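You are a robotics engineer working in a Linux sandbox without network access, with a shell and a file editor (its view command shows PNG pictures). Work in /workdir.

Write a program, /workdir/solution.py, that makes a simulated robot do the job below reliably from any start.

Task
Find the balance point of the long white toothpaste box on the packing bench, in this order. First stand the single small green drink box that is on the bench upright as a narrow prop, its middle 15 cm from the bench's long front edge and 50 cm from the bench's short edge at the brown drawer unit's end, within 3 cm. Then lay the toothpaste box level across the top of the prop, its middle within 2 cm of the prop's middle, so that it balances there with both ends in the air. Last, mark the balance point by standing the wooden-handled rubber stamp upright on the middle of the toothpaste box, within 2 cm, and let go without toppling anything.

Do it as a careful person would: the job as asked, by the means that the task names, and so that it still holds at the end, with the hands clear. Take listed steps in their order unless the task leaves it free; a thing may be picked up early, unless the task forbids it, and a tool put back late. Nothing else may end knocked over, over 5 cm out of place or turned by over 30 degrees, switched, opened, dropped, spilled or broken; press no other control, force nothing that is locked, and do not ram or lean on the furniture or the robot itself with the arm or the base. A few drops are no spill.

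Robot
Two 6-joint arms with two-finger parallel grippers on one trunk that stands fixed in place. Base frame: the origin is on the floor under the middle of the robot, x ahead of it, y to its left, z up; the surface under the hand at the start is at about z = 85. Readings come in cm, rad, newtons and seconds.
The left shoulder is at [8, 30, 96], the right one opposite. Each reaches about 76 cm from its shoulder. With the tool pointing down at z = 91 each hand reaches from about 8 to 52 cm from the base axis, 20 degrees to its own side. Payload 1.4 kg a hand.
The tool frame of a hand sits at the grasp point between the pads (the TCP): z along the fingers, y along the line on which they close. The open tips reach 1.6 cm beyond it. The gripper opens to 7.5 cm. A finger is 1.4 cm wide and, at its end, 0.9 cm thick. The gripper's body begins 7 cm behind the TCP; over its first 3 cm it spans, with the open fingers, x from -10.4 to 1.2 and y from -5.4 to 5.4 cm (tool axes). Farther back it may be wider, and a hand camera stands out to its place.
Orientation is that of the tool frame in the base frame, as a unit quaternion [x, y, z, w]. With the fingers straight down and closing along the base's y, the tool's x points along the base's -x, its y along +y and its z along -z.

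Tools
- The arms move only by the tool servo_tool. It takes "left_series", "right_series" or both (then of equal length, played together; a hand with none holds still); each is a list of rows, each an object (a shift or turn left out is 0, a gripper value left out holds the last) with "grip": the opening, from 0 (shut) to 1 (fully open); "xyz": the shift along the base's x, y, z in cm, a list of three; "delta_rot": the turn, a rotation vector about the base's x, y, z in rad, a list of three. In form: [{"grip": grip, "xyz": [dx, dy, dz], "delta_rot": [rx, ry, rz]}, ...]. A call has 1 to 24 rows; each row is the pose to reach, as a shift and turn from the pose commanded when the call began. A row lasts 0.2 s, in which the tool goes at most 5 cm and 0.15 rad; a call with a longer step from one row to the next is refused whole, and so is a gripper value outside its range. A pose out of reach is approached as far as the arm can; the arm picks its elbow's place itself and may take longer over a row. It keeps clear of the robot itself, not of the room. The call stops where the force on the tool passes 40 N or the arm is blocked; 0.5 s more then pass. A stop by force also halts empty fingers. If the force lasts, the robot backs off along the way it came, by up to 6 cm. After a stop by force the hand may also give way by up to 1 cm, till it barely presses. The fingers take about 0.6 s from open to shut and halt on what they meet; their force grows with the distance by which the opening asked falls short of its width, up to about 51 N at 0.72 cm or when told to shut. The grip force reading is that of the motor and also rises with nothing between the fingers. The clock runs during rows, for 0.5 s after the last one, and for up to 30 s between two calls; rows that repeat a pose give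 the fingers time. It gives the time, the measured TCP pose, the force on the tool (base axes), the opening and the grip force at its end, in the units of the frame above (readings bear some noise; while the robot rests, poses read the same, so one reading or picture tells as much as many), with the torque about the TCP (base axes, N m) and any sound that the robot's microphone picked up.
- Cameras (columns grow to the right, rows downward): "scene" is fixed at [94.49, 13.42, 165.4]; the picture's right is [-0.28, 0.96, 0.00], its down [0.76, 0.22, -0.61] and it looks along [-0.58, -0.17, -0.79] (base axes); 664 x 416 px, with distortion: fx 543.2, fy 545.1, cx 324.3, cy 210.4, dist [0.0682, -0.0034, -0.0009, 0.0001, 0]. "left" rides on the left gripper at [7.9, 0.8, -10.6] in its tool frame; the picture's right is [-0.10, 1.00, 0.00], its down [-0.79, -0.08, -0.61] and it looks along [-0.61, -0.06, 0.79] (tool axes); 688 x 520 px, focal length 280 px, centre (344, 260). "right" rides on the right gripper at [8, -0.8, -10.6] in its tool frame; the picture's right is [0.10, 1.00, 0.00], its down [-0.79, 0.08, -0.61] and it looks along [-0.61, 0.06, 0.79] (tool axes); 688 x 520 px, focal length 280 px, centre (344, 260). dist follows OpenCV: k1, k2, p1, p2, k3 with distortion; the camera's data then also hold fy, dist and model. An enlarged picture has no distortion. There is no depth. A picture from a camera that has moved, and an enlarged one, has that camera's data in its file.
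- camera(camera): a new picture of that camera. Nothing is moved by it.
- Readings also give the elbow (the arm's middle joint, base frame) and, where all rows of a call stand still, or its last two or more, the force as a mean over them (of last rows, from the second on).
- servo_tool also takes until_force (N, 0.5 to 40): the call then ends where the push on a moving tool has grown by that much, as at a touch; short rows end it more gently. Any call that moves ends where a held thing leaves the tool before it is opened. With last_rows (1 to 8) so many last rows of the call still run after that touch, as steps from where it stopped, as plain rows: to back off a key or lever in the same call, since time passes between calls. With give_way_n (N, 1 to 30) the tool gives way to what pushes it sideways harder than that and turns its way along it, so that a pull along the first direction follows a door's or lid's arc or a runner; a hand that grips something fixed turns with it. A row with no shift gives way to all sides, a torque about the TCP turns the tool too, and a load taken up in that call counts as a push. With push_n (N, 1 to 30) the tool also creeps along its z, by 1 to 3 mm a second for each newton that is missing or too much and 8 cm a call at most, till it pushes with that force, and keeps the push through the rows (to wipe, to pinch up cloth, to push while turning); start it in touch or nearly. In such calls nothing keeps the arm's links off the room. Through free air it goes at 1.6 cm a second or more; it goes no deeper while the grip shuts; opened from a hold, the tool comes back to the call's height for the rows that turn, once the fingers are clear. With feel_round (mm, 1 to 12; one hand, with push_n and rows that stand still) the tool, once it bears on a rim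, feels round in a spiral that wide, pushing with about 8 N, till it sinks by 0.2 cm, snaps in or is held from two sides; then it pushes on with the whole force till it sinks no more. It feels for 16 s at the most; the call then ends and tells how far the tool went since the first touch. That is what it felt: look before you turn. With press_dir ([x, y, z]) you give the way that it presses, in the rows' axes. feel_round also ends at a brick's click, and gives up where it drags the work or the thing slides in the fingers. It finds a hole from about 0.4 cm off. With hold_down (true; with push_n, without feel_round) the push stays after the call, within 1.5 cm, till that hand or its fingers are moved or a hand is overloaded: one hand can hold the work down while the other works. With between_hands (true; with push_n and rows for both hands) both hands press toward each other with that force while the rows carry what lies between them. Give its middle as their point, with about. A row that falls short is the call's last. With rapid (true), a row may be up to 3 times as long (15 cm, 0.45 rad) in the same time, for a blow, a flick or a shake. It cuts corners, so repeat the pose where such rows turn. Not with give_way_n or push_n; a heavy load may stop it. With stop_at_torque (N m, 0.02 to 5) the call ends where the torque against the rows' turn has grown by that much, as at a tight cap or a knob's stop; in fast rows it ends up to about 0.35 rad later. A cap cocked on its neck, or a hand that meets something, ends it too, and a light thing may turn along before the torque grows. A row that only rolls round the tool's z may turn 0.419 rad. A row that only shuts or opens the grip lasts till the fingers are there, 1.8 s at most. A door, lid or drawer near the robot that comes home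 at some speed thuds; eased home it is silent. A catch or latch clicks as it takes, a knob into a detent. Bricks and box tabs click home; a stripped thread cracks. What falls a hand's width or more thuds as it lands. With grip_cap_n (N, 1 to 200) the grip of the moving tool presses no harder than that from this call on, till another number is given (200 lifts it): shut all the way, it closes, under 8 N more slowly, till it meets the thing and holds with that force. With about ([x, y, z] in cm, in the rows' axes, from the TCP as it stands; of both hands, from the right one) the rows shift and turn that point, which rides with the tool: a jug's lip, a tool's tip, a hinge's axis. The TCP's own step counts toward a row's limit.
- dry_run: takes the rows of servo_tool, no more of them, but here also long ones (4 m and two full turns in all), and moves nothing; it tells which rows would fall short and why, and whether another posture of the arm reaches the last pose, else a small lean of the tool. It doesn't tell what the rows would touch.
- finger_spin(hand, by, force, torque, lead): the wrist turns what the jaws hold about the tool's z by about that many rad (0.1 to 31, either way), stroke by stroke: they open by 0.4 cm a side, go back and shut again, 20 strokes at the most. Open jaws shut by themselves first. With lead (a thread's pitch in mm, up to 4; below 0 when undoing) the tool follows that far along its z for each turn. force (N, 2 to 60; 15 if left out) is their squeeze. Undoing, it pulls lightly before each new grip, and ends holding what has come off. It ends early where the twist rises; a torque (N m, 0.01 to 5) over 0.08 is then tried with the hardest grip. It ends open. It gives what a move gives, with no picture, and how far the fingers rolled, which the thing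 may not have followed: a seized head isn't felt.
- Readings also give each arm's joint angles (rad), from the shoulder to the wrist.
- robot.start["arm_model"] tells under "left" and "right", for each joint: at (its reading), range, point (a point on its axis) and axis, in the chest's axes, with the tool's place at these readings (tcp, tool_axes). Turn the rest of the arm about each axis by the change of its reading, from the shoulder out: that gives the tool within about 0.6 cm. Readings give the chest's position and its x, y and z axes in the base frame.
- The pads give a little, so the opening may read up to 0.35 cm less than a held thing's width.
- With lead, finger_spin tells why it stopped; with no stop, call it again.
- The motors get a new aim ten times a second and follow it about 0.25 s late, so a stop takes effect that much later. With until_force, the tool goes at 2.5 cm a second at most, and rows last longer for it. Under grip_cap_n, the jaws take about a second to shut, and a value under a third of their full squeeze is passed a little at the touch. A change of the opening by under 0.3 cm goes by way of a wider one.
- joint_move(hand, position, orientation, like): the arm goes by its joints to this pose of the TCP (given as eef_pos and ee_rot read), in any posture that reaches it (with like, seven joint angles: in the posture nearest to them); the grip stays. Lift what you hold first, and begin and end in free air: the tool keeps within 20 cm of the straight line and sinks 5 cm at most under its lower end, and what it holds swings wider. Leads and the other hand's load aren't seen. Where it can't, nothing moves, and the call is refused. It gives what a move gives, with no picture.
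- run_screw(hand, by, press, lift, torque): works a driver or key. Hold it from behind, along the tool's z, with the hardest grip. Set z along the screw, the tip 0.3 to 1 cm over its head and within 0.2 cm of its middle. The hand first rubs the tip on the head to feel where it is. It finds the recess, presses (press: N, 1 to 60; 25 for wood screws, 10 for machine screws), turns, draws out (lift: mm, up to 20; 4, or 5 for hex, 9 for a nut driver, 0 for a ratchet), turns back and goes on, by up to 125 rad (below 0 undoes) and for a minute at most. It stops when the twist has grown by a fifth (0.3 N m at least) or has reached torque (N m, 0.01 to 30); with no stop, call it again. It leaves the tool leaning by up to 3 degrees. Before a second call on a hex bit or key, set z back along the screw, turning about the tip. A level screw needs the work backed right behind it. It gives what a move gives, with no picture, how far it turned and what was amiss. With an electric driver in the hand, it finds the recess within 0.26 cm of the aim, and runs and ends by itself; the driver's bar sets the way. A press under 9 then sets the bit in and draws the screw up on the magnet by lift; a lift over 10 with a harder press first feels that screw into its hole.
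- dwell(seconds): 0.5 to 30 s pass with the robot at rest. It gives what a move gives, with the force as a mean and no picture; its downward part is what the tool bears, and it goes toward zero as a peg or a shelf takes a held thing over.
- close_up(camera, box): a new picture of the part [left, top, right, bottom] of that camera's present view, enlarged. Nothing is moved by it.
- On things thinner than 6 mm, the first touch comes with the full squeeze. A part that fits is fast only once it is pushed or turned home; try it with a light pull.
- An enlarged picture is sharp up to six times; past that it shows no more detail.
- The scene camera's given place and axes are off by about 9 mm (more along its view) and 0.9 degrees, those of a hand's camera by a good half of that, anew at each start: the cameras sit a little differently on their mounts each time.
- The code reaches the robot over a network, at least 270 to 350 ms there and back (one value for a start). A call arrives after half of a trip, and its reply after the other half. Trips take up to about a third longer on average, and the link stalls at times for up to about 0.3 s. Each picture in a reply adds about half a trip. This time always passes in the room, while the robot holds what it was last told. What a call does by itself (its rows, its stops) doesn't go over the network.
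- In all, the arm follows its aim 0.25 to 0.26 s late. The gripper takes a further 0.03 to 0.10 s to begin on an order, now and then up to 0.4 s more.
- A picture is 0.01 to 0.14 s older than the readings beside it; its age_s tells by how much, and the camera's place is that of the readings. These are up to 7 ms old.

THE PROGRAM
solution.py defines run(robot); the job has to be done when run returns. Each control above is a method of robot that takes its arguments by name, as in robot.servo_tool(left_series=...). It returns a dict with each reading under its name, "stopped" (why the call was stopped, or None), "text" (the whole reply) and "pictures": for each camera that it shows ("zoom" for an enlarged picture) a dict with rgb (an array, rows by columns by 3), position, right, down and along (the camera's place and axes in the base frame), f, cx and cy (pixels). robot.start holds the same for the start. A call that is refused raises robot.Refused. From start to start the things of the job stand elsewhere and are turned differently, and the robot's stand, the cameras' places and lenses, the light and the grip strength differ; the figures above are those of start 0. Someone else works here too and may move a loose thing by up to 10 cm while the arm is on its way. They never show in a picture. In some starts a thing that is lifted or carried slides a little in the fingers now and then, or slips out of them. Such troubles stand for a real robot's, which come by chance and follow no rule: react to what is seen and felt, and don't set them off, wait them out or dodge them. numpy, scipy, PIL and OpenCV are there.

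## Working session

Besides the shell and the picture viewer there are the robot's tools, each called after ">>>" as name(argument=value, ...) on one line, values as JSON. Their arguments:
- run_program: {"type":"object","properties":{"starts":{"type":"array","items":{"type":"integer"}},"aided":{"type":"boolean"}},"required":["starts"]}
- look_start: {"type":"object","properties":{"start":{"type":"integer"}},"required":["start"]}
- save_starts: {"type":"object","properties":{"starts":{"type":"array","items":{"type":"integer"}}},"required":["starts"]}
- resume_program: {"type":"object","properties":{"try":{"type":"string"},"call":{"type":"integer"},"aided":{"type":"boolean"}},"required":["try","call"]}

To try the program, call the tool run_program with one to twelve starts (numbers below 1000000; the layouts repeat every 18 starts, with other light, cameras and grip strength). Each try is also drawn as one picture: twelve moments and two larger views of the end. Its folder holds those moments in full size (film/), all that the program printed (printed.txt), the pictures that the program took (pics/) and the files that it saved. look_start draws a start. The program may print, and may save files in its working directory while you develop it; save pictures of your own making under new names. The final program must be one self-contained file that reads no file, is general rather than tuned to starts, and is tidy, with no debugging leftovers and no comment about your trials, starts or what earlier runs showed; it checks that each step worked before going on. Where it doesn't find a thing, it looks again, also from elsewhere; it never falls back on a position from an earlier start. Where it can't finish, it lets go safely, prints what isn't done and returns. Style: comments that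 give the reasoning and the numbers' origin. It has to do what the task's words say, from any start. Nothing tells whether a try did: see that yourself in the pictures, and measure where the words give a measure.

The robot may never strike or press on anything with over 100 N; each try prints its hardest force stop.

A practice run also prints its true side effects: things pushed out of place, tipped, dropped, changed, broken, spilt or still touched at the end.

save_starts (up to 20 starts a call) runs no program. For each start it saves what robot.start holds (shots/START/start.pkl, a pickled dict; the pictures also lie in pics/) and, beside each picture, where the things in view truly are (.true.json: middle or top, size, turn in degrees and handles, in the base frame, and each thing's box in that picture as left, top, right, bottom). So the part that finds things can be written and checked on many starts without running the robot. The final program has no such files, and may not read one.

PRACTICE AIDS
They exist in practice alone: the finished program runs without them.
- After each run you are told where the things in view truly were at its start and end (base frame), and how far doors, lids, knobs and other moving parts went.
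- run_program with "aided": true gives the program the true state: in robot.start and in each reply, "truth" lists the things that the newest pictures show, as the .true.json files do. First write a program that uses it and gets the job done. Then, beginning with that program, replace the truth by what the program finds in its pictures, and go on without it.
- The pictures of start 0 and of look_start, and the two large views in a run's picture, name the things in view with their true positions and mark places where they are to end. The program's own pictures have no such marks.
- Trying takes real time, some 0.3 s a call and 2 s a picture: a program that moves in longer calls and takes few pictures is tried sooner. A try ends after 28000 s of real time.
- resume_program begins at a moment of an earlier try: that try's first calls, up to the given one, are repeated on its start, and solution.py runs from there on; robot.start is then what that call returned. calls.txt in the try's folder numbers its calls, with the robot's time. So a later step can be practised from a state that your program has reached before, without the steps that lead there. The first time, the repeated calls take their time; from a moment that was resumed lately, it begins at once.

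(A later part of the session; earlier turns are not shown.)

View /workdir/runs/015_start103/film.png

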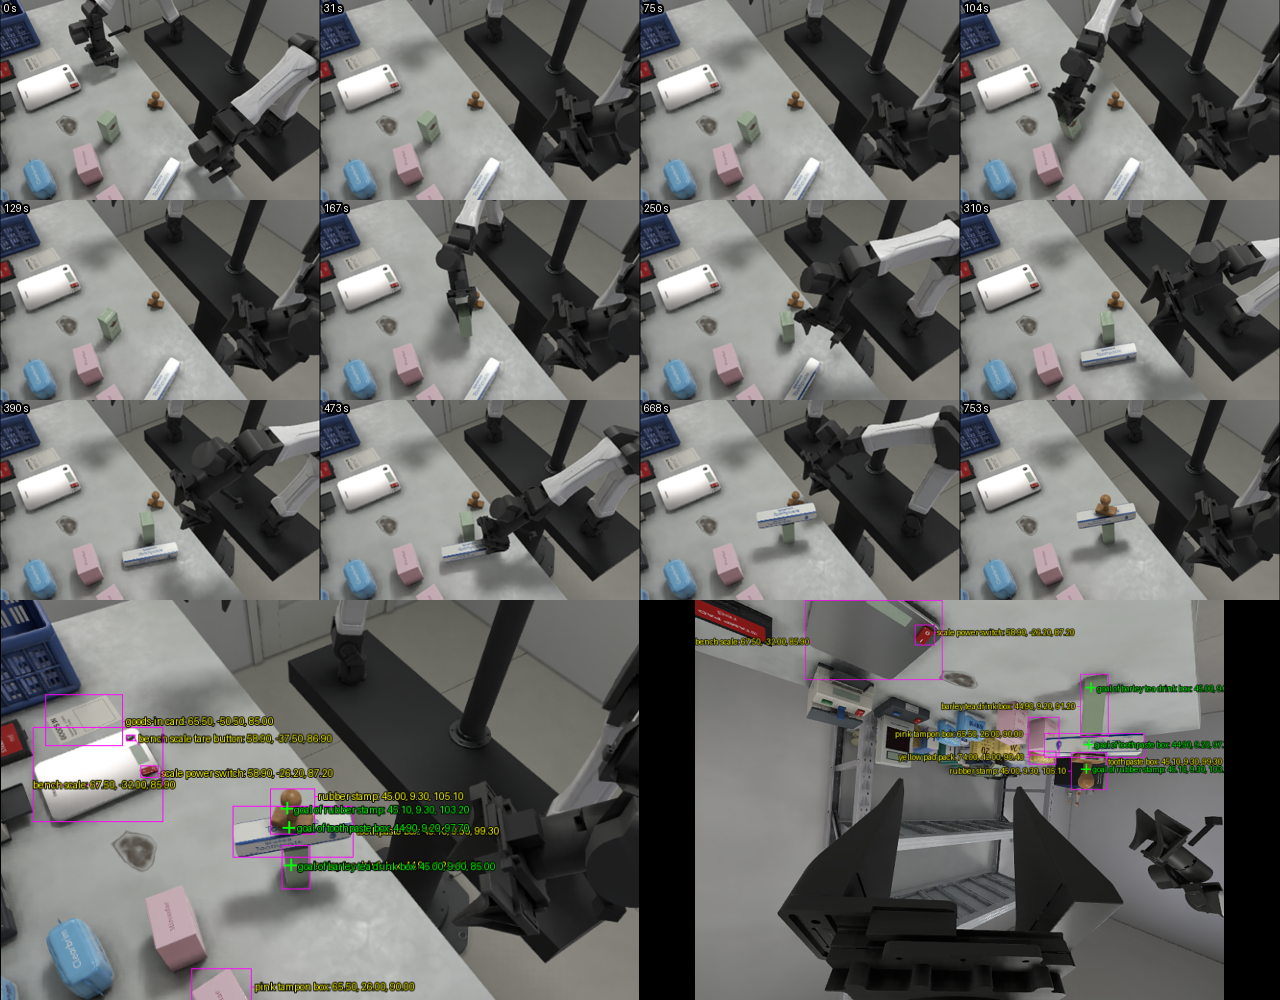

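```bash
cd /workdir && wc src/*.py && cat dev/build.sh && cat src/a_base.py src/b_kinds.py
```

```text
  183   865  6523 src/a_base.py
  226  1888 13455 src/b_kinds.py
  260  1817 14956 src/c_vision.py
  136   993  7816 src/d_arm.py
  330  2350 19251 src/e_world.py
  210  1667 12853 src/f_plan.py
  406  2374 20568 src/g_job.py
 1751 11954 95422 total
#!/bin/bash
# build.sh clean | dev [tailfile]
cd /workdir
cat src/[a-z]_*.py > dev/main.py
if [ "$1" = clean ]; then cp dev/main.py solution.py; elif [ "$1" = dev ]; then cat dev/main.py ${2:-dev/tail.py} > solution.py; fi
"""Stand the drink box as a prop, balance the toothpaste box on it, stand the stamp on top.

Units are cm and rad; a pose is a 4 x 4 matrix in the base frame unless its name says otherwise.

The arms' readings and the cameras' given places are off by more than the job allows, so all that
is seen goes into one least-squares estimate (World): outlines of known size are fitted to the
pictures, and the things' poses, the scene camera's error and the arms' joint offsets are solved
together. The job itself is a loop: look, take the first step that does not hold yet, plan it, do it.
"""
import itertools
from collections import namedtuple
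from contextlib import suppress

import cv2
import numpy as np
from scipy.spatial import ConvexHull

BENCH_Z = 85.0                      # the surface under the hands, from the robot's description
FROM_FRONT, FROM_END = 15.0, 50.0   # the prop's place, from the task
OPEN = 7.5                          # the gripper's full opening
HANDS = ("left", "right")
X, Y, Z = np.eye(3)
DEG = np.pi / 180


# ---------------------------------------------------------------------------------- geometry

def rotation(vector):
    return cv2.Rodrigues(np.asarray(vector, float))[0]


def rotvec(matrix):
    return cv2.Rodrigues(np.ascontiguousarray(matrix))[0].ravel()


def unit(v):
    return v / (np.linalg.norm(v, axis=-1, keepdims=True) + 1e-12)


def wrap(angle):
    return (angle + np.pi) % (2 * np.pi) - np.pi


def ramp(value, low, high):
    return np.clip((value - low) / (high - low), 0, 1)


def grid(*axes):
    return np.array(list(itertools.product(*axes)), float)


def span(half, step):
    """Evenly spaced values from -half to half, zero among them."""
    return step * np.arange(-int(half / step + 1e-6), int(half / step + 1e-6) + 1)


def pose(turn=np.eye(3), place=(0, 0, 0)):
    T = np.eye(4)
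    T[:3, :3], T[:3, 3] = turn, place
    return T


def inverse(T):
    return pose(T[:3, :3].T, -T[:3, :3].T @ T[:3, 3])


def apply(T, points):
    return np.asarray(points) @ T[:3, :3].T + T[:3, 3]


def nudge(T, shift=(0, 0, 0), turn=(0, 0, 0)):
    """T shifted, and turned about its own origin; both in base axes."""
    return pose(rotation(turn) @ T[:3, :3], T[:3, 3] + shift)


def twists_about(point):
    """Maps a small (shift, turn about point) to the same motion as (shift, turn about the origin)."""
    M = np.eye(6)
    M[:3, 3:] = np.cross(point, np.eye(3)).T
    return M


def lean(T):
    """Angle of a pose's z axis from the vertical."""
    return np.arccos(np.clip(T[2, 2], -1, 1))


def aside(a, b):
    """Horizontal distance between two poses."""
    return np.linalg.norm(a[:2, 3] - b[:2, 3])


def apart(a, b):
    """Distance and angle between two poses."""
    return np.linalg.norm(a[:3, 3] - b[:3, 3]), np.linalg.norm(rotvec(a[:3, :3] @ b[:3, :3].T))


def off_by(a, b, lever):
    """The distance between two poses, or what the turn between them makes at `lever` cm if that is more."""
    return max(np.multiply(apart(a, b), (1, lever)))


def tool_pose(point, heading, tilt):
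    """The fingers close along a level line and point `tilt` from straight down toward `heading`."""
    return pose(rotation(heading * Z) @ rotation(-tilt * Y) @ np.diag([-1.0, 1.0, -1.0]), point)


class Solid:
    """A convex body: its corners, and planes [n, d] with n . p + d <= 0 inside."""

    def __init__(self, corners, planes=None):
        self.corners = np.asarray(corners, float)
        self.planes = np.unique(ConvexHull(corners).equations.round(6), axis=0) if planes is None else planes

    @staticmethod
    def box(size, middle=(0, 0, 0)):
        half, normals = np.divide(size, 2), np.vstack([np.eye(3), -np.eye(3)])
        corners = grid(*[(-h, h) for h in half]) + middle
        return Solid(corners, np.c_[normals, -np.tile(half, 2) - normals @ np.asarray(middle, float)])

    @staticmethod
    def bar(a, b, width):
        along = unit(b - a)
        across = unit(np.cross(along, Z + 0.01 * X))
        frame = pose(np.c_[along, across, np.cross(along, across)], (a + b) / 2)
        return Solid.box((np.linalg.norm(b - a) + width, width, width)).at(frame)

    def at(self, T):
        return Solid(apply(T, self.corners), self.planes @ inverse(T))

    def skin(self, step=1.5):
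        """Points about `step` apart all over the surface."""
        points = []
        for triangle in self.corners[ConvexHull(self.corners).simplices]:
            n = int(np.linalg.norm(triangle - np.roll(triangle, 1, 0), axis=1).max() / step * 2) + 1
            points += [np.array([i, j, n - i - j]) @ triangle / n for i in range(n + 1) for j in range(n + 1 - i)]
        points = np.vstack([self.corners, points])
        return np.vstack([self.corners, points[np.unique((points / step).round(), axis=0, return_index=True)[1]]])

    def entry(self, eye, rays):
        """How many ray lengths from the eye each ray enters the solid; infinite where it misses."""
        slope = rays @ self.planes[:, :3].T
        crossing = -(self.planes[:, :3] @ eye + self.planes[:, 3]) / np.where(abs(slope) < 1e-9, 1e-9, slope)
        enter = np.where(slope <= -1e-9, crossing, -np.inf).max(-1)
        leave = np.where(slope > -1e-9, crossing, np.inf).min(-1)
        return np.where((enter < leave) & (leave > 0), enter, np.inf)


def distances(points, solids):
    """Lower bounds of the distances from the solids (rows) to the points (columns); below zero inside."""
    if not solids:
        return np.full((1, len(points)), np.inf)
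    planes = np.vstack([solid.planes for solid in solids])
    firsts = np.cumsum([0] + [len(solid.planes) for solid in solids[:-1]])
    return np.maximum.reduceat(planes[:, :3] @ points.T + planes[:, 3:], firsts)


class Unknown:
    """Numbers to be estimated, expected near zero with the spread `sigma`."""

    def __init__(self, sigma):
        self.sigma = np.array(sigma, float)
        self.x = np.zeros(len(self.sigma))


class Node(Unknown):
    """An estimated pose: a first guess, and an unknown shift and turn from it."""

    def __init__(self, guess, sigma):
        super().__init__(sigma)
        self.guess = guess

    def pose(self):
        return nudge(self.guess, self.x[:3], self.x[3:])

    def motions(self):
        """Each unknown that the pose hangs on, with the motion that it gives to the pose."""
        return [(self, twists_about(self.guess[:3, 3] + self.x[:3]))]


def spread(sideways, up, tilt, yaw):
    return [sideways, sideways, up, tilt * DEG, tilt * DEG, yaw * DEG]


# ------------------------------------------------------------------------ what things look like

# What an eye should see of a thing, in the thing's frame: points on its edges with the edges' directions;
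# the outward direction where the thing's own colour ends at that edge (else zero); and points that
# should (inside) and should not (outside) have that colour.
Marks = namedtuple("Marks", "points along outward inside outside")


def box_marks(size, eye, step, middle=np.zeros(3)):
    """Edge points of a box with their directions and, on its silhouette, outward directions."""
    half, eye = np.divide(size, 2), eye - middle
    rows = []
    for a, signs in itertools.product(range(3), itertools.product((-1, 1), repeat=2)):
        others = [k for k in range(3) if k != a]
        faces_seen = np.sum(signs * eye[others] > half[others])
        if faces_seen:
            # The edges are rounded by 1 to 2 mm, so they show slightly inside the box, and not at its corners.
            points = np.zeros((max(3, int(size[a] / step)), 3))
            points[:, a] = np.linspace(-1, 1, len(points)) * (half[a] - 0.35)
            points[:, others] = signs * (half[others] - 0.05)
            along = np.tile(np.eye(3)[a], (len(points), 1))
            outward = unit(np.cross(along, points - eye))
            outward *= np.sign(outward[:, others] @ signs)[:, None] * (faces_seen == 1)
            rows.append(np.hstack([points + middle, along, outward]))
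    return np.hsplit(np.vstack(rows), 3) if rows else [np.zeros((0, 3))] * 3


def face_points(size, eye, shares, middle=np.zeros(3), axes=range(3)):
    """Points on the faces that the eye sees; `shares` gives their places along each axis, from -1 to 1."""
    half, eye = np.divide(size, 2), eye - middle
    faces = [grid(*[[np.sign(eye[a])] if k == a else shares[k] for k in range(3)]) * half + middle
             for a in axes if abs(eye[a]) - half[a] > 0.2 * np.linalg.norm(eye)]
    return np.vstack(faces) if faces else np.zeros((0, 3))


class Carton:
    """A box of one colour, standing on its x-y face.

    Colours are given as hue (direction, degrees) and chroma (length) of (log R/G, log B/G) relative to the
    bench's grey, which cancels each camera's brightness and colour cast. `hue` is (middle, half width) and
    `chroma` the range over which the colour goes from doubtful to certain, both read off the cameras' pictures.
    An outline is believed if it scores above `pass_mark`. `emblem` is the place and hue of a print on the +y face;
    it is repeated on the -y face, and tells which way up the box is.
    """
    yaw_step = 9 * DEG      # a step of the search moves a corner by about 0.5 cm
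    period = np.pi          # the yaw after which its looks repeat
    colour_reach = 0.0      # how far from an inside point its colour may lie
    play = 1.5 * DEG        # how far from square it may sit between the pads
    twins = [np.eye(3)]     # the turns that keep the same way up and hardly change its looks

    def __init__(self, name, size, hue, chroma, pass_mark, weight=0.0, squeeze=0.0, emblem=None):
        self.name, self.size, self.hue, self.chroma, self.pass_mark = name, np.array(size), hue, chroma, pass_mark
        self.weight, self.squeeze, self.emblem = weight, squeeze, emblem
        self.solids = self.body()
        self.skin = np.vstack([solid.skin() for solid in self.solids])

    def body(self):
        return [Solid.box(self.size)]

    def rests(self):
        """The turns, apart from yaw, in which it can rest on a level surface; the proper one first."""
        return [np.eye(3), rotation(np.pi / 2 * Y), rotation(np.pi / 2 * Y) @ rotation(np.pi / 2 * Z)]

    def outlines(self):
        """For each way of resting, the turns to be tried in a search."""
        return [[rotation(yaw * Z) @ turn for yaw in np.arange(0, self.period, self.yaw_step)] for turn in self.rests()]

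    def lookalikes(self):
        """The turns about its own axes that leave its outline much the same, but not which way is up."""
        return [rotation(np.pi * Y)]

    def grips(self, turn):
        """Where to take it when it is turned so: points and closing lines in its own frame, widths and costs."""
        # Above the middle, so that it hangs upright by itself and the hand's camera stays clear of the bench.
        # Across its narrow side, the open fingers have the more room.
        return [(height * Z, np.eye(3)[k], self.size[k], 1.0 - k) for k in (0, 1) if abs(turn[2, k]) < 0.3
                for height in ([2.5] if abs(turn[2, 2]) > 0.7 else [2.5, 0.5])]

    def drop(self, turn):
        """How far the lowest point lies below the middle."""
        return -(self.skin @ turn[2, :3]).min()

    def likeness(self, colour):
        a, b = colour[..., 1], colour[..., 2]
        off_hue = abs(wrap(np.arctan2(b, a) - self.hue[0] * DEG)) / DEG
        return ramp(np.hypot(a, b), *self.chroma) * ramp(-off_hue, -1.5 * self.hue[1], -self.hue[1])

    def marks(self, eye):
        points, along, outward = box_marks(self.size, eye, 0.5)
        inside = face_points(self.size, eye, [(-0.7, 0, 0.7), (-0.7, 0, 0.7), np.linspace(-0.88, 0.88, 6)])
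        return Marks(points, along, outward, inside, (points + 0.7 * outward)[outward.any(1)][::2])


class StripedCarton(Carton):
    """A long white box, told from the pale bench by a blue stripe along one edge of its top and of each side."""
    yaw_step, period, colour_reach = 4 * DEG, 2 * np.pi, 0.2
    twins = [np.eye(3), rotation(np.pi * Z)]
    STRIPES = [(Z, -Y), (Y, -Z), (-Y, -Z)]      # each printed face, and the way across it to its stripe (5 mm wide)

    def rests(self):
        return [rotation(k * np.pi / 2 * X) for k in range(4)]

    def lookalikes(self):
        return self.rests()[1:]     # its section is nearly square

    def grips(self, turn):
        # Best at its middle, where its weight does not turn it in the fingers.
        return [(x * X, np.eye(3)[k], self.size[k], abs(x)) for k in (1, 2) if abs(turn[2, k]) < 0.3
                for x in (0, -2, 2, -5.5, 5.5)]

    def marks(self, eye):
        (points, along, outward), ends = box_marks(self.size, eye, 0.6), box_marks(self.size, eye, 0.3)
        long, short = along[:, 0] > 0, ends[1][:, 0] == 0
        white = face_points(self.size, eye, [(-0.9, -0.7, 0.7, 0.9), (0,), (0,)], axes=(1, 2))
        inside, outside = [points[:0]], [(points + 0.9 * outward)[long & outward.any(1)][::4], white]
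        blue_ends = np.zeros_like(points)
        for face, across in self.STRIPES:
            if (eye - face * self.size / 2) @ face > 0.22 * np.linalg.norm(eye):
                blue_ends[long & (points @ face > 0) & (points @ across > 0)] = across
                # Only the ends of a stripe tell where the box lies lengthwise, so the points crowd there.
                middle = (face + across) * self.size / 2 - 0.25 * across
                for group, places in ((inside, (1, 3, 5, 6.5, 7.3, 7.8, 8.3, 8.8)), (outside, np.linspace(9.9, 11.4, 8))):
                    group.append(middle + np.outer(np.outer((-1, 1), places), X))
        return Marks(np.vstack([points[long], ends[0][short]]), np.vstack([along[long], ends[1][short]]),
                     np.vstack([blue_ends[long], 0 * ends[2][short]]), np.vstack(inside), np.vstack(outside))


class Stamp(Carton):
    """A wooden block on a rubber plate, with a turned handle; measured on enlarged side views."""
    yaw_step, period, play = 12 * DEG, 2 * np.pi, 3 * DEG
    BLOCK, BLOCK_MIDDLE = np.array([6.1, 3.1, 1.7]), np.array([0, 0, -2.7])
    HANDLE = np.array([(0.86, -1.85), (0.72, -0.7), (0.69, -0.1), (0.86, 0.5), (1.26, 1.3), (1.49, 2.0), (1.5, 2.5),
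                       (1.3, 3.1), (0.8, 3.58), (0.05, 3.88)])     # (radius, height above the stamp's middle)
    KNOB = np.array([0, 0, 2.25])

    def body(self):
        ring = np.array([(np.cos(a), np.sin(a)) for a in np.arange(8) * np.pi / 4])
        neck, knob = [Solid(np.vstack([np.c_[r * ring, np.full(8, z)] for r, z in self.HANDLE[rows]]))
                      for rows in ([0, 2], [2, 5, 7, 9])]
        return [Solid.box((6.2, 3.2, 2.05), (0, 0, -2.875)), neck, knob]

    def rests(self):
        # Upright; on the block's long side, the handle level; on the block's end, tipped till the knob touches.
        return [np.eye(3), rotation(np.pi / 2 * Y) @ rotation(np.pi / 2 * Z), rotation(111 * DEG * Y)]

    def lookalikes(self):
        return []

    def grips(self, turn):
        # The knob is round, so any level line across the handle will do.
        lines = [rotation(angle * Z) @ X for angle in np.arange(0, 180, 15) * DEG]
        return [(self.KNOB, line, 2 * self.HANDLE[:, 0].max(), 0.0) for line in lines if abs(turn[2] @ line) < 0.15]

    def marks(self, eye):
        block = box_marks(self.BLOCK, eye, 0.35, self.BLOCK_MIDDLE)
        rim = block[2].any(1)
        # The handle's silhouette: on each circle of its profile, where the surface normal is square to the view.
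        shares = np.linspace(0, 1, 3, endpoint=False)[:, None, None] + 1 / 6
        r, z = (self.HANDLE[:-1] + shares * np.diff(self.HANDLE, axis=0)).reshape(-1, 2).T
        dr, dz = np.tile(np.diff(self.HANDLE, axis=0), (3, 1)).T
        cosine = (r - dr / dz * (z - eye[2])) / (np.hypot(*eye[:2]) + 1e-6)
        r, z, dr, dz, cosine = [np.tile(v[abs(cosine) < 1], 2) for v in (r, z, dr, dz, cosine)]
        angle = np.arctan2(eye[1], eye[0]) + np.repeat([1, -1], len(r) // 2) * np.arccos(cosine)
        radial = np.c_[np.cos(angle), np.sin(angle), 0 * angle]
        handle, normal = r[:, None] * radial + z[:, None] * Z, unit(dz[:, None] * radial - dr[:, None] * Z)
        points = np.vstack([block[0][rim], handle])
        along = np.vstack([block[1][rim], unit(np.cross(normal, handle - eye))])
        outward = np.vstack([block[2][rim], normal])
        # Wood in front of wood shows no edge: keep the points just beside which the view passes the stamp by.
        free = np.all([np.isinf(s.entry(eye, points + 0.3 * outward - eye)) for s in self.solids[1:]], axis=0)
        free[rim.sum():] &= np.isinf(self.solids[0].entry(eye, (handle + 0.2 * normal - eye)))
        points, along, outward = points[free], along[free], outward[free]
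        knob = self.KNOB + 1.4 * unit(eye - self.KNOB) + grid(*[(-0.6, 0.6)] * 3)
        inside = np.vstack([knob, knob, np.outer([-1.2, -0.4, 0.4, 1.1], Z) + 0.7 * unit(eye * [1, 1, 0]),
                            face_points(self.BLOCK, eye, [(-0.8, -0.4, 0.4, 0.8), (-0.6, 0.6), (0.4,)], self.BLOCK_MIDDLE)])
        return Marks(points, along, outward, inside, (points + 0.6 * outward)[::2])


class OpenFingers:
    """The two open fingers as their own hand's camera sees them, in the tool frame."""
    colour_reach, pass_mark = 0.0, 0.5
    # One finger's silhouette, traced in hand-camera pictures: back edge, tip, outer edge; y from the pad's face.
    TRACE = np.array([(-3.77, 0, -3.1), (-0.99, -0.02, 0.92), (0.32, -0.02, 1.6), (0.66, 0.22, 1.58),
                      (0.88, 0.6, -1.54), (0.94, 1.4, -3.58), (1.0, 2.03, -5.28)])

    def likeness(self, colour):
        return ramp(-colour[..., 0], 0.3, 0.6)      # the fingers are less than half as bright as the bench

    def marks(self, eye):
        rows = []
        for side, (a, b, n) in itertools.product((-1, 1), zip(self.TRACE, self.TRACE[1:], (12, 6, 3, 8, 6, 4))):
            points = (a + np.outer((np.arange(n) + 0.5) / n, b - a) + OPEN / 2 * Y) * [1, side, 1]
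            along = np.tile(unit((b - a) * [1, side, 1]), (n, 1))
            rows.append(np.hstack([points, along, side * unit(np.cross(along, points - eye))]))
        points, along, outward = np.hsplit(np.vstack(rows), 3)
        return Marks(points, along, outward, points - 0.15 * outward, points + 0.25 * outward)


class BenchEdge:
    """One edge of the bench's top: a line through its frame's origin, of which a stretch is looked at."""
    colour_reach, pass_mark = 0.0, 0.45

    def __init__(self, along, stretch):
        self.along, self.stretch = along, stretch

    def likeness(self, colour):
        return np.zeros(colour.shape[:-1], np.float32)

    def marks(self, eye):
        points = np.outer(np.arange(*self.stretch, 0.7), self.along)
        return Marks(points, np.tile(self.along, (len(points), 1)), 0 * points, points[:0], points[:0])


# Sizes are measured on enlarged pictures, weights (N) from the arm's sag. The drink box is soft: it is
# squeezed flatter by 2 mm at a grip of 11 N and dents at the full one. The other two are stiff.
DRINK = Carton("drink box", (5.3, 4.0, 12.5), hue=(-121, 24), chroma=(0.04, 0.09), pass_mark=0.58,
               weight=2.6, squeeze=12, emblem=((0, 2.0, 2.2), 0))
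PASTE = StripedCarton("toothpaste box", (18.5, 4.2, 3.8), hue=(128, 24), chroma=(0.05, 0.14), pass_mark=0.6,
                      weight=1.2, squeeze=35, emblem=((-6.6, 2.1, -0.2), 128))
STAMP = Stamp("stamp", (6.2, 3.2, 7.8), hue=(-48, 12), chroma=(0.14, 0.26), pass_mark=0.53, weight=0.4, squeeze=25)
# The nearest of the other goods. Two of them stand side by side, and an outline across both can score 0.6.
PINK = Carton("pink box", (8.5, 5.8, 10.0), hue=(18, 24), chroma=(0.05, 0.10), pass_mark=0.68)
FINGERS = OpenFingers()
# The robot faces the bench's front edge; seen from there, the brown drawer unit stands off the left end.
FRONT_EDGE, END_EDGE = BenchEdge(Y, (-48, 44)), BenchEdge(X, (2 - FROM_FRONT, 36 - FROM_FRONT))
```

```bash
cd /workdir && cat src/c_vision.py
```

```text
# ---------------------------------------------------------------------------- fitting to pictures

def read(image, pixels):
    return cv2.remap(image, np.atleast_2d(pixels[..., 0]).astype(np.float32),
                     np.atleast_2d(pixels[..., 1]).astype(np.float32), cv2.INTER_LINEAR,
                     borderMode=cv2.BORDER_REPLICATE).reshape(pixels.shape[:-1] + image.shape[2:])


def given_pose(picture):
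    axes = np.c_[picture["right"], picture["down"], picture["along"]]
    return pose(rotation(rotvec(axes)), picture["position"])


class Lens:
    """A pinhole camera; `camera` is the estimate of its pose."""

    def __init__(self, camera, f, centre):
        self.camera, self.f, self.centre = camera, f, centre

    def pixels(self, points):
        """Pixel places of points that are given in the camera's frame."""
        return self.f * points[..., :2] / np.maximum(points[..., 2:], 0.1) + self.centre - 0.5

    def rays(self, pixels):
        return np.concatenate([(pixels + 0.5 - self.centre) / self.f, np.ones(pixels.shape[:-1] + (1,))], -1)

    def normals(self, points, along):
        tangent = unit(self.pixels(points + 0.02 * along) - self.pixels(points))
        return tangent[..., ::-1] * [-1, 1]


class View(Lens):
    """One picture, free of distortion. `robot` are the robot's solids that may hide things in it."""
    COARSE = 4      # pixels to a cell of the depth map of what hides things

    def __init__(self, picture, camera, robot):
        super().__init__(camera, picture["f"], np.array([picture["cx"], picture["cy"]], float))
        self.rgb = picture["rgb"]
        if picture.get("dist") is not None:
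            ideal = np.array([[self.f, 0, self.centre[0]], [0, self.f, self.centre[1]], [0, 0, 1]])
            real = ideal.copy()
            real[1, 1] = picture.get("fy", self.f)
            self.rgb = cv2.undistort(self.rgb, real, np.array(picture["dist"], float), None, ideal)
        self.robot, self.size = robot, np.array(self.rgb.shape[1::-1])
        log = np.log(cv2.GaussianBlur(self.rgb.astype(np.float32), (0, 0), 0.9) + 6)
        self.colour = np.dstack([log.mean(2), log[..., 0] - log[..., 1], log[..., 2] - log[..., 1]])
        # Shadows change brightness alone, so a change of chroma counts for more as an edge.
        self.contrast = self.colour * np.float32([1, 2.5, 2.5])
        self.grey, self.cache = np.zeros(3, np.float32), {}

    def cover(self, solids):
        """A coarse map of the depth at which the robot or these solids end the view, with a margin round them."""
        cells = (np.dstack(np.meshgrid(*[np.arange(-(-n // self.COARSE)) for n in self.size])) + 0.5) * self.COARSE
        rays, depth = self.rays(cells - 0.5), np.full(cells.shape[:2], 1e6, np.float32)
        to_camera = inverse(self.camera.pose())
        for solid in self.robot + solids:
            solid = solid.at(to_camera)
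            if solid.corners[:, 2].max() > 0:
                corners = np.clip(self.pixels(solid.corners), 0, self.size) / self.COARSE
                (left, top), (right, bottom) = corners.min(0).astype(int), np.ceil(corners.max(0)).astype(int)
                part = np.s_[top:bottom, left:right]
                depth[part] = np.minimum(depth[part], solid.entry(np.zeros(3), rays[part]))
        return cv2.erode(depth, np.ones((3, 3)))

    def sees(self, points, cover):
        """Which points (camera's frame) lie within the picture and in front of the cover."""
        pixels = self.pixels(points)
        within = (pixels > 3).all(-1) & (pixels < self.size - 4).all(-1) & (points[..., 2] > 1.5)
        cells = (pixels * within[..., None] / self.COARSE).astype(int)
        return within & (points[..., 2] < cover[cells[..., 1], cells[..., 0]] + 0.4)

    def likeness(self, kind, reach=0):
        """For each pixel, how surely the kind's colour lies within `reach` pixels of it."""
        if (kind, reach) not in self.cache:
            image = kind.likeness(self.colour - self.grey).astype(np.float32)
            self.cache[kind, reach] = cv2.dilate(image, np.ones((2 * reach + 1,) * 2))
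        return self.cache[kind, reach]

    def edges(self, shrink):
        """For 12 directions of the normal, how surely such an edge lies within about two pixels of the shrunk picture."""
        if shrink not in self.cache:
            small = cv2.resize(self.contrast, None, fx=1 / shrink, fy=1 / shrink, interpolation=cv2.INTER_AREA)
            dx, dy = (cv2.Sobel(small, cv2.CV_32F, *order) / 8 for order in ((1, 0), (0, 1)))
            xx, xy, yy = (dx * dx).sum(2), (dx * dy).sum(2), (dy * dy).sum(2)
            maps = []
            for angle in np.arange(12) * np.pi / 12:
                c, s = np.cos(angle), np.sin(angle)
                across = np.sqrt(abs(c * c * xx + 2 * c * s * xy + s * s * yy))
                strength = np.maximum(across - 2 * np.sqrt(abs(xx + yy - across ** 2)), 0).astype(np.float32)
                maps.append(cv2.GaussianBlur(cv2.dilate(strength / (strength + 0.03), np.ones((3, 3))), (0, 0), 1))
            self.cache[shrink] = np.array(maps)
        return self.cache[shrink]


def marks_in(view, kind, T):
    """The marks of a thing at pose T, in the camera's frame; and that pose in the camera's frame."""
    relative = inverse(view.camera.pose()) @ T
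    marks, turn = kind.marks(inverse(relative)[:3, 3]), relative[:3, :3].T
    return Marks(apply(relative, marks.points), marks.along @ turn, marks.outward @ turn,
                 apply(relative, marks.inside), apply(relative, marks.outside)), relative


def colour_match(view, kind, cover, inside, outside, doubt=0):
    """Mean likeness inside less that outside. `doubt` more points count as misses, to the harm of hidden poses."""
    depth = np.median(inside[..., 2])
    reach = int(np.clip(kind.colour_reach * view.f / max(depth, 1), 0, 12) + 0.5)
    means = []
    for points, image in ((inside, view.likeness(kind, reach)), (outside, view.likeness(kind))):
        seen = view.sees(points, cover)
        values = read(image, view.pixels(points)) if points.size else seen
        means.append((values * seen).sum(-1) / (seen.sum(-1) + doubt + 1e-6))
    return means[0] - means[1]


def rate(view, kind, marks, cover, moved, shrink):
    """Rough scores of many poses at once; `moved` takes n points to their (poses x n) places."""
    points, maps = moved(marks.points), view.edges(shrink)
    normals = view.normals(marks.points, marks.along)
    direction = np.round(np.arctan2(normals[:, 1], normals[:, 0]) / np.pi * 12).astype(int) % 12
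    seen = view.sees(points, cover)
    cells = ((view.pixels(points) + 0.5) * seen[..., None] / shrink).astype(int)
    cells = np.minimum(cells, np.array(maps.shape[:0:-1]) - 1)
    edge = (maps[direction, cells[..., 1], cells[..., 0]] * seen).sum(1) / (seen.sum(1) + 0.25 * seen.shape[1] + 1)
    if not len(marks.inside):
        return edge
    return edge + colour_match(view, kind, cover, moved(marks.inside), moved(marks.outside), 0.25 * len(marks.inside))


class Sighting:
    """A kind's outline at a node's pose, matched to the nearest edges within `window` cm in one view."""

    def __init__(self, view, kind, node, cover, window):
        self.lens, self.kind, self.node = Lens(view.camera, view.f, view.centre), kind, node
        marks, relative = marks_in(view, kind, node.pose())
        seen = view.sees(marks.points, cover)
        self.share, self.score = seen.mean() if len(seen) else 0.0, 0.0
        self.usable = seen.sum() >= 12
        if not self.usable:
            return
        points, outward = marks.points[seen], marks.outward[seen]
        pixels, normals = view.pixels(points), view.normals(points, marks.along[seen])
        per_cm = view.f / points[:, 2]
        # Across each edge point, the step in colour over 1.4 mm (three pixels at least), averaged along the edge.
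        offsets = np.outer(window * per_cm + 1.5, np.linspace(-1, 1, 33))
        places = pixels[:, None] + offsets[..., None] * normals[:, None]
        half = (np.maximum(1.5, 0.07 * per_cm)[:, None] * normals)[:, None]
        step = np.mean([read(view.contrast, places + half + k * half[..., ::-1] * [-1, 1])
                        - read(view.contrast, places - half + k * half[..., ::-1] * [-1, 1]) for k in (-1.5, 0, 1.5)], 0)
        step = np.linalg.norm(step, axis=2)
        peak = np.zeros(step.shape, bool)
        peak[:, 1:-1] = (step[:, 1:-1] >= step[:, 2:]) & (step[:, 1:-1] >= step[:, :-2])
        strength = peak * step / (step + 0.07)      # a step of 7 % is about the faintest that stands out of the grain
        # Where the thing's colour should end, an edge counts fully only if it does; that passes over shadows and print.
        side = np.sign(np.sum((view.pixels(points + 0.02 * outward) - pixels) * normals, 1))[:, None]
        fall = side * (read(view.likeness(kind), places - 1.3 * half) - read(view.likeness(kind), places + 1.3 * half))
        strength *= np.where(side == 0, 1, 0.5 + 0.5 * np.clip(2.5 * fall, -0.5, 1))
        strength *= np.exp(-np.linspace(-1, 1, 33) ** 2)
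        best = np.arange(len(points)), strength.argmax(1)
        self.points, self.found, self.normals = apply(inverse(relative), points), places[best], normals
        # An edge is good to 0.7 pixels and 0.6 mm, a rounded fold or bulging end to 1.5 mm. Neighbouring points
        # err alike, so all together count as about 16 independent ones.
        self.noise = np.hypot(0.7, np.where(outward.any(1), 0.06, 0.15) * per_cm)
        self.weight = strength[best] ** 2 * min(1, 16 / len(points)) / self.noise ** 2
        self.edge = strength[best].mean()
        self.colour = colour_match(view, kind, cover, marks.inside, marks.outside) if len(marks.inside) else self.edge
        self.score = np.sqrt(self.edge * max(self.colour, 0))

    @property
    def good(self):
        return self.score > self.kind.pass_mark and self.share > 0.3

    @property
    def merit(self):
        return self.score * self.share ** 0.25

    def equations(self, camera, T, leniency):
        """Normal equations for a small motion (shift, turn about the origin) from pose T; outliers are weighted down."""
        world = apply(T, self.points)
        points = apply(inverse(camera), world)
        miss = np.sum((self.found - self.lens.pixels(points)) * self.normals, 1)
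        gradient = np.c_[self.normals, -np.sum(self.normals * points[:, :2], 1) / points[:, 2]]
        gradient = gradient * self.lens.f / points[:, 2:] @ camera[:3, :3].T
        jacobian = np.hstack([gradient, np.cross(world, gradient)])
        weighted = jacobian.T * self.weight / (1 + (miss / (leniency * self.noise)) ** 2)
        return weighted @ jacobian, weighted @ miss


class Adjustment:
    """One Gauss-Newton step on the unknowns behind some sightings; with `fixed_cameras`, only on the things'."""

    def __init__(self, sightings, leniency, fixed_cameras=False):
        poses = {node: node.pose() for node in {node for s in sightings for node in (s.node, s.lens.camera)}}
        motions = {node: node.motions() for node in poses}
        relatives = [{} for _ in sightings]     # the motion of each thing relative to the camera that saw it
        for s, relative in zip(sightings, relatives):
            for u, M in motions[s.node] + ([] if fixed_cameras else [(u, -M) for u, M in motions[s.lens.camera]]):
                relative[u] = relative.get(u, 0) + M
        self.unknowns = list(dict.fromkeys(u for relative in relatives for u in relative))
        first = {u: 6 * k for k, u in enumerate(self.unknowns)}
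        sigma, self.start = (np.concatenate(v) for v in zip(*[(u.sigma, u.x) for u in self.unknowns]))
        self.H, b, self.parts = np.diag(sigma ** -2), -self.start / sigma ** 2, []
        for s, relative in zip(sightings, relatives):
            columns, M = np.concatenate([first[u] + np.arange(6) for u in relative]), np.hstack(list(relative.values()))
            H6, b6 = s.equations(poses[s.lens.camera], poses[s.node], leniency)
            self.H[np.ix_(columns, columns)] += M.T @ H6 @ M
            b[columns] += M.T @ b6
            self.parts.append((columns, M, H6, b6))
        self.step = np.linalg.solve(self.H, b)

    def take(self, share=1.0):
        for u, x in zip(self.unknowns, (self.start + share * self.step).reshape(-1, 6)):
            u.x = x

    def surprises(self, count):
        """For each of the last sightings, its chi-square against what all the others say; about 6 if it is sound."""
        covariance, result = np.linalg.inv(self.H), []
        for columns, M, H6, b6 in self.parts[-count:]:
            left = b6 - H6 @ M @ self.step[columns]
            scatter = H6 - H6 @ M @ covariance[np.ix_(columns, columns)] @ M.T @ H6
            result.append(left @ np.linalg.lstsq(scatter, left, rcond=1e-11)[0])
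        return result


def refine(view, kind, T, sigma, cover):
    """Pull an outline from pose T onto the picture's edges, in ever narrower windows."""
    node = Node(T, sigma)
    for window in (0.7, 0.55, 0.4, 0.3, 0.2):
        sighting = Sighting(view, kind, node, cover, window)
        if not sighting.usable:
            return sighting
        for leniency in (12 * window, 6 * window):
            Adjustment([sighting], leniency, fixed_cameras=True).take()
    return Sighting(view, kind, node, cover, 0.15)


def search(view, kind, poses, shifts, sigma, cover, tries=3):
    """Rate each of the poses at each of the shifts, refine the best few, and give the best sighting."""
    in_camera = shifts @ view.camera.pose()[:3, :3]
    depth = max((inverse(view.camera.pose()) @ poses[0])[2, 3], 8)
    shrink = max(1.0, round(0.17 * view.f / depth * 2) / 2)     # about 1.7 mm a pixel, to suit shifts 4 to 5 mm apart
    rated = []
    for T in poses:
        scores = rate(view, kind, marks_in(view, kind, T)[0], cover, lambda p: p + in_camera[:, None], shrink)
        rated.append((scores.max(), nudge(T, shifts[scores.argmax()])))
    rated.sort(key=lambda pair: -pair[0])
    return max((refine(view, kind, T, sigma, cover) for _, T in rated[:tries]), key=lambda s: s.merit)


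def emblem_shows(kind, T, views, covers):
    """How much more chroma of the emblem's hue its places have than the plain ones across their faces' middles."""
    place, hue = kind.emblem
    patch, contrasts = grid(span(0.25, 0.25), [0], span(0.25, 0.25)) + place, []
    for (view, cover), side in itertools.product(zip(views, covers), (-1, 1)):
        relative = inverse(view.camera.pose()) @ T
        points = apply(relative, np.array([patch * [side, side, 1], patch * [-side, side, -1]]))
        if -side * relative[:3, 1] @ unit(relative[:3, 3]) > 0.35 and view.sees(points, cover).all():
            printed, plain = read(view.colour, view.pixels(points)).mean(1)
            contrasts.append((printed - plain) @ [0, np.cos(hue * DEG), np.sin(hue * DEG)])
    return np.mean(contrasts) if contrasts else 0.0
```

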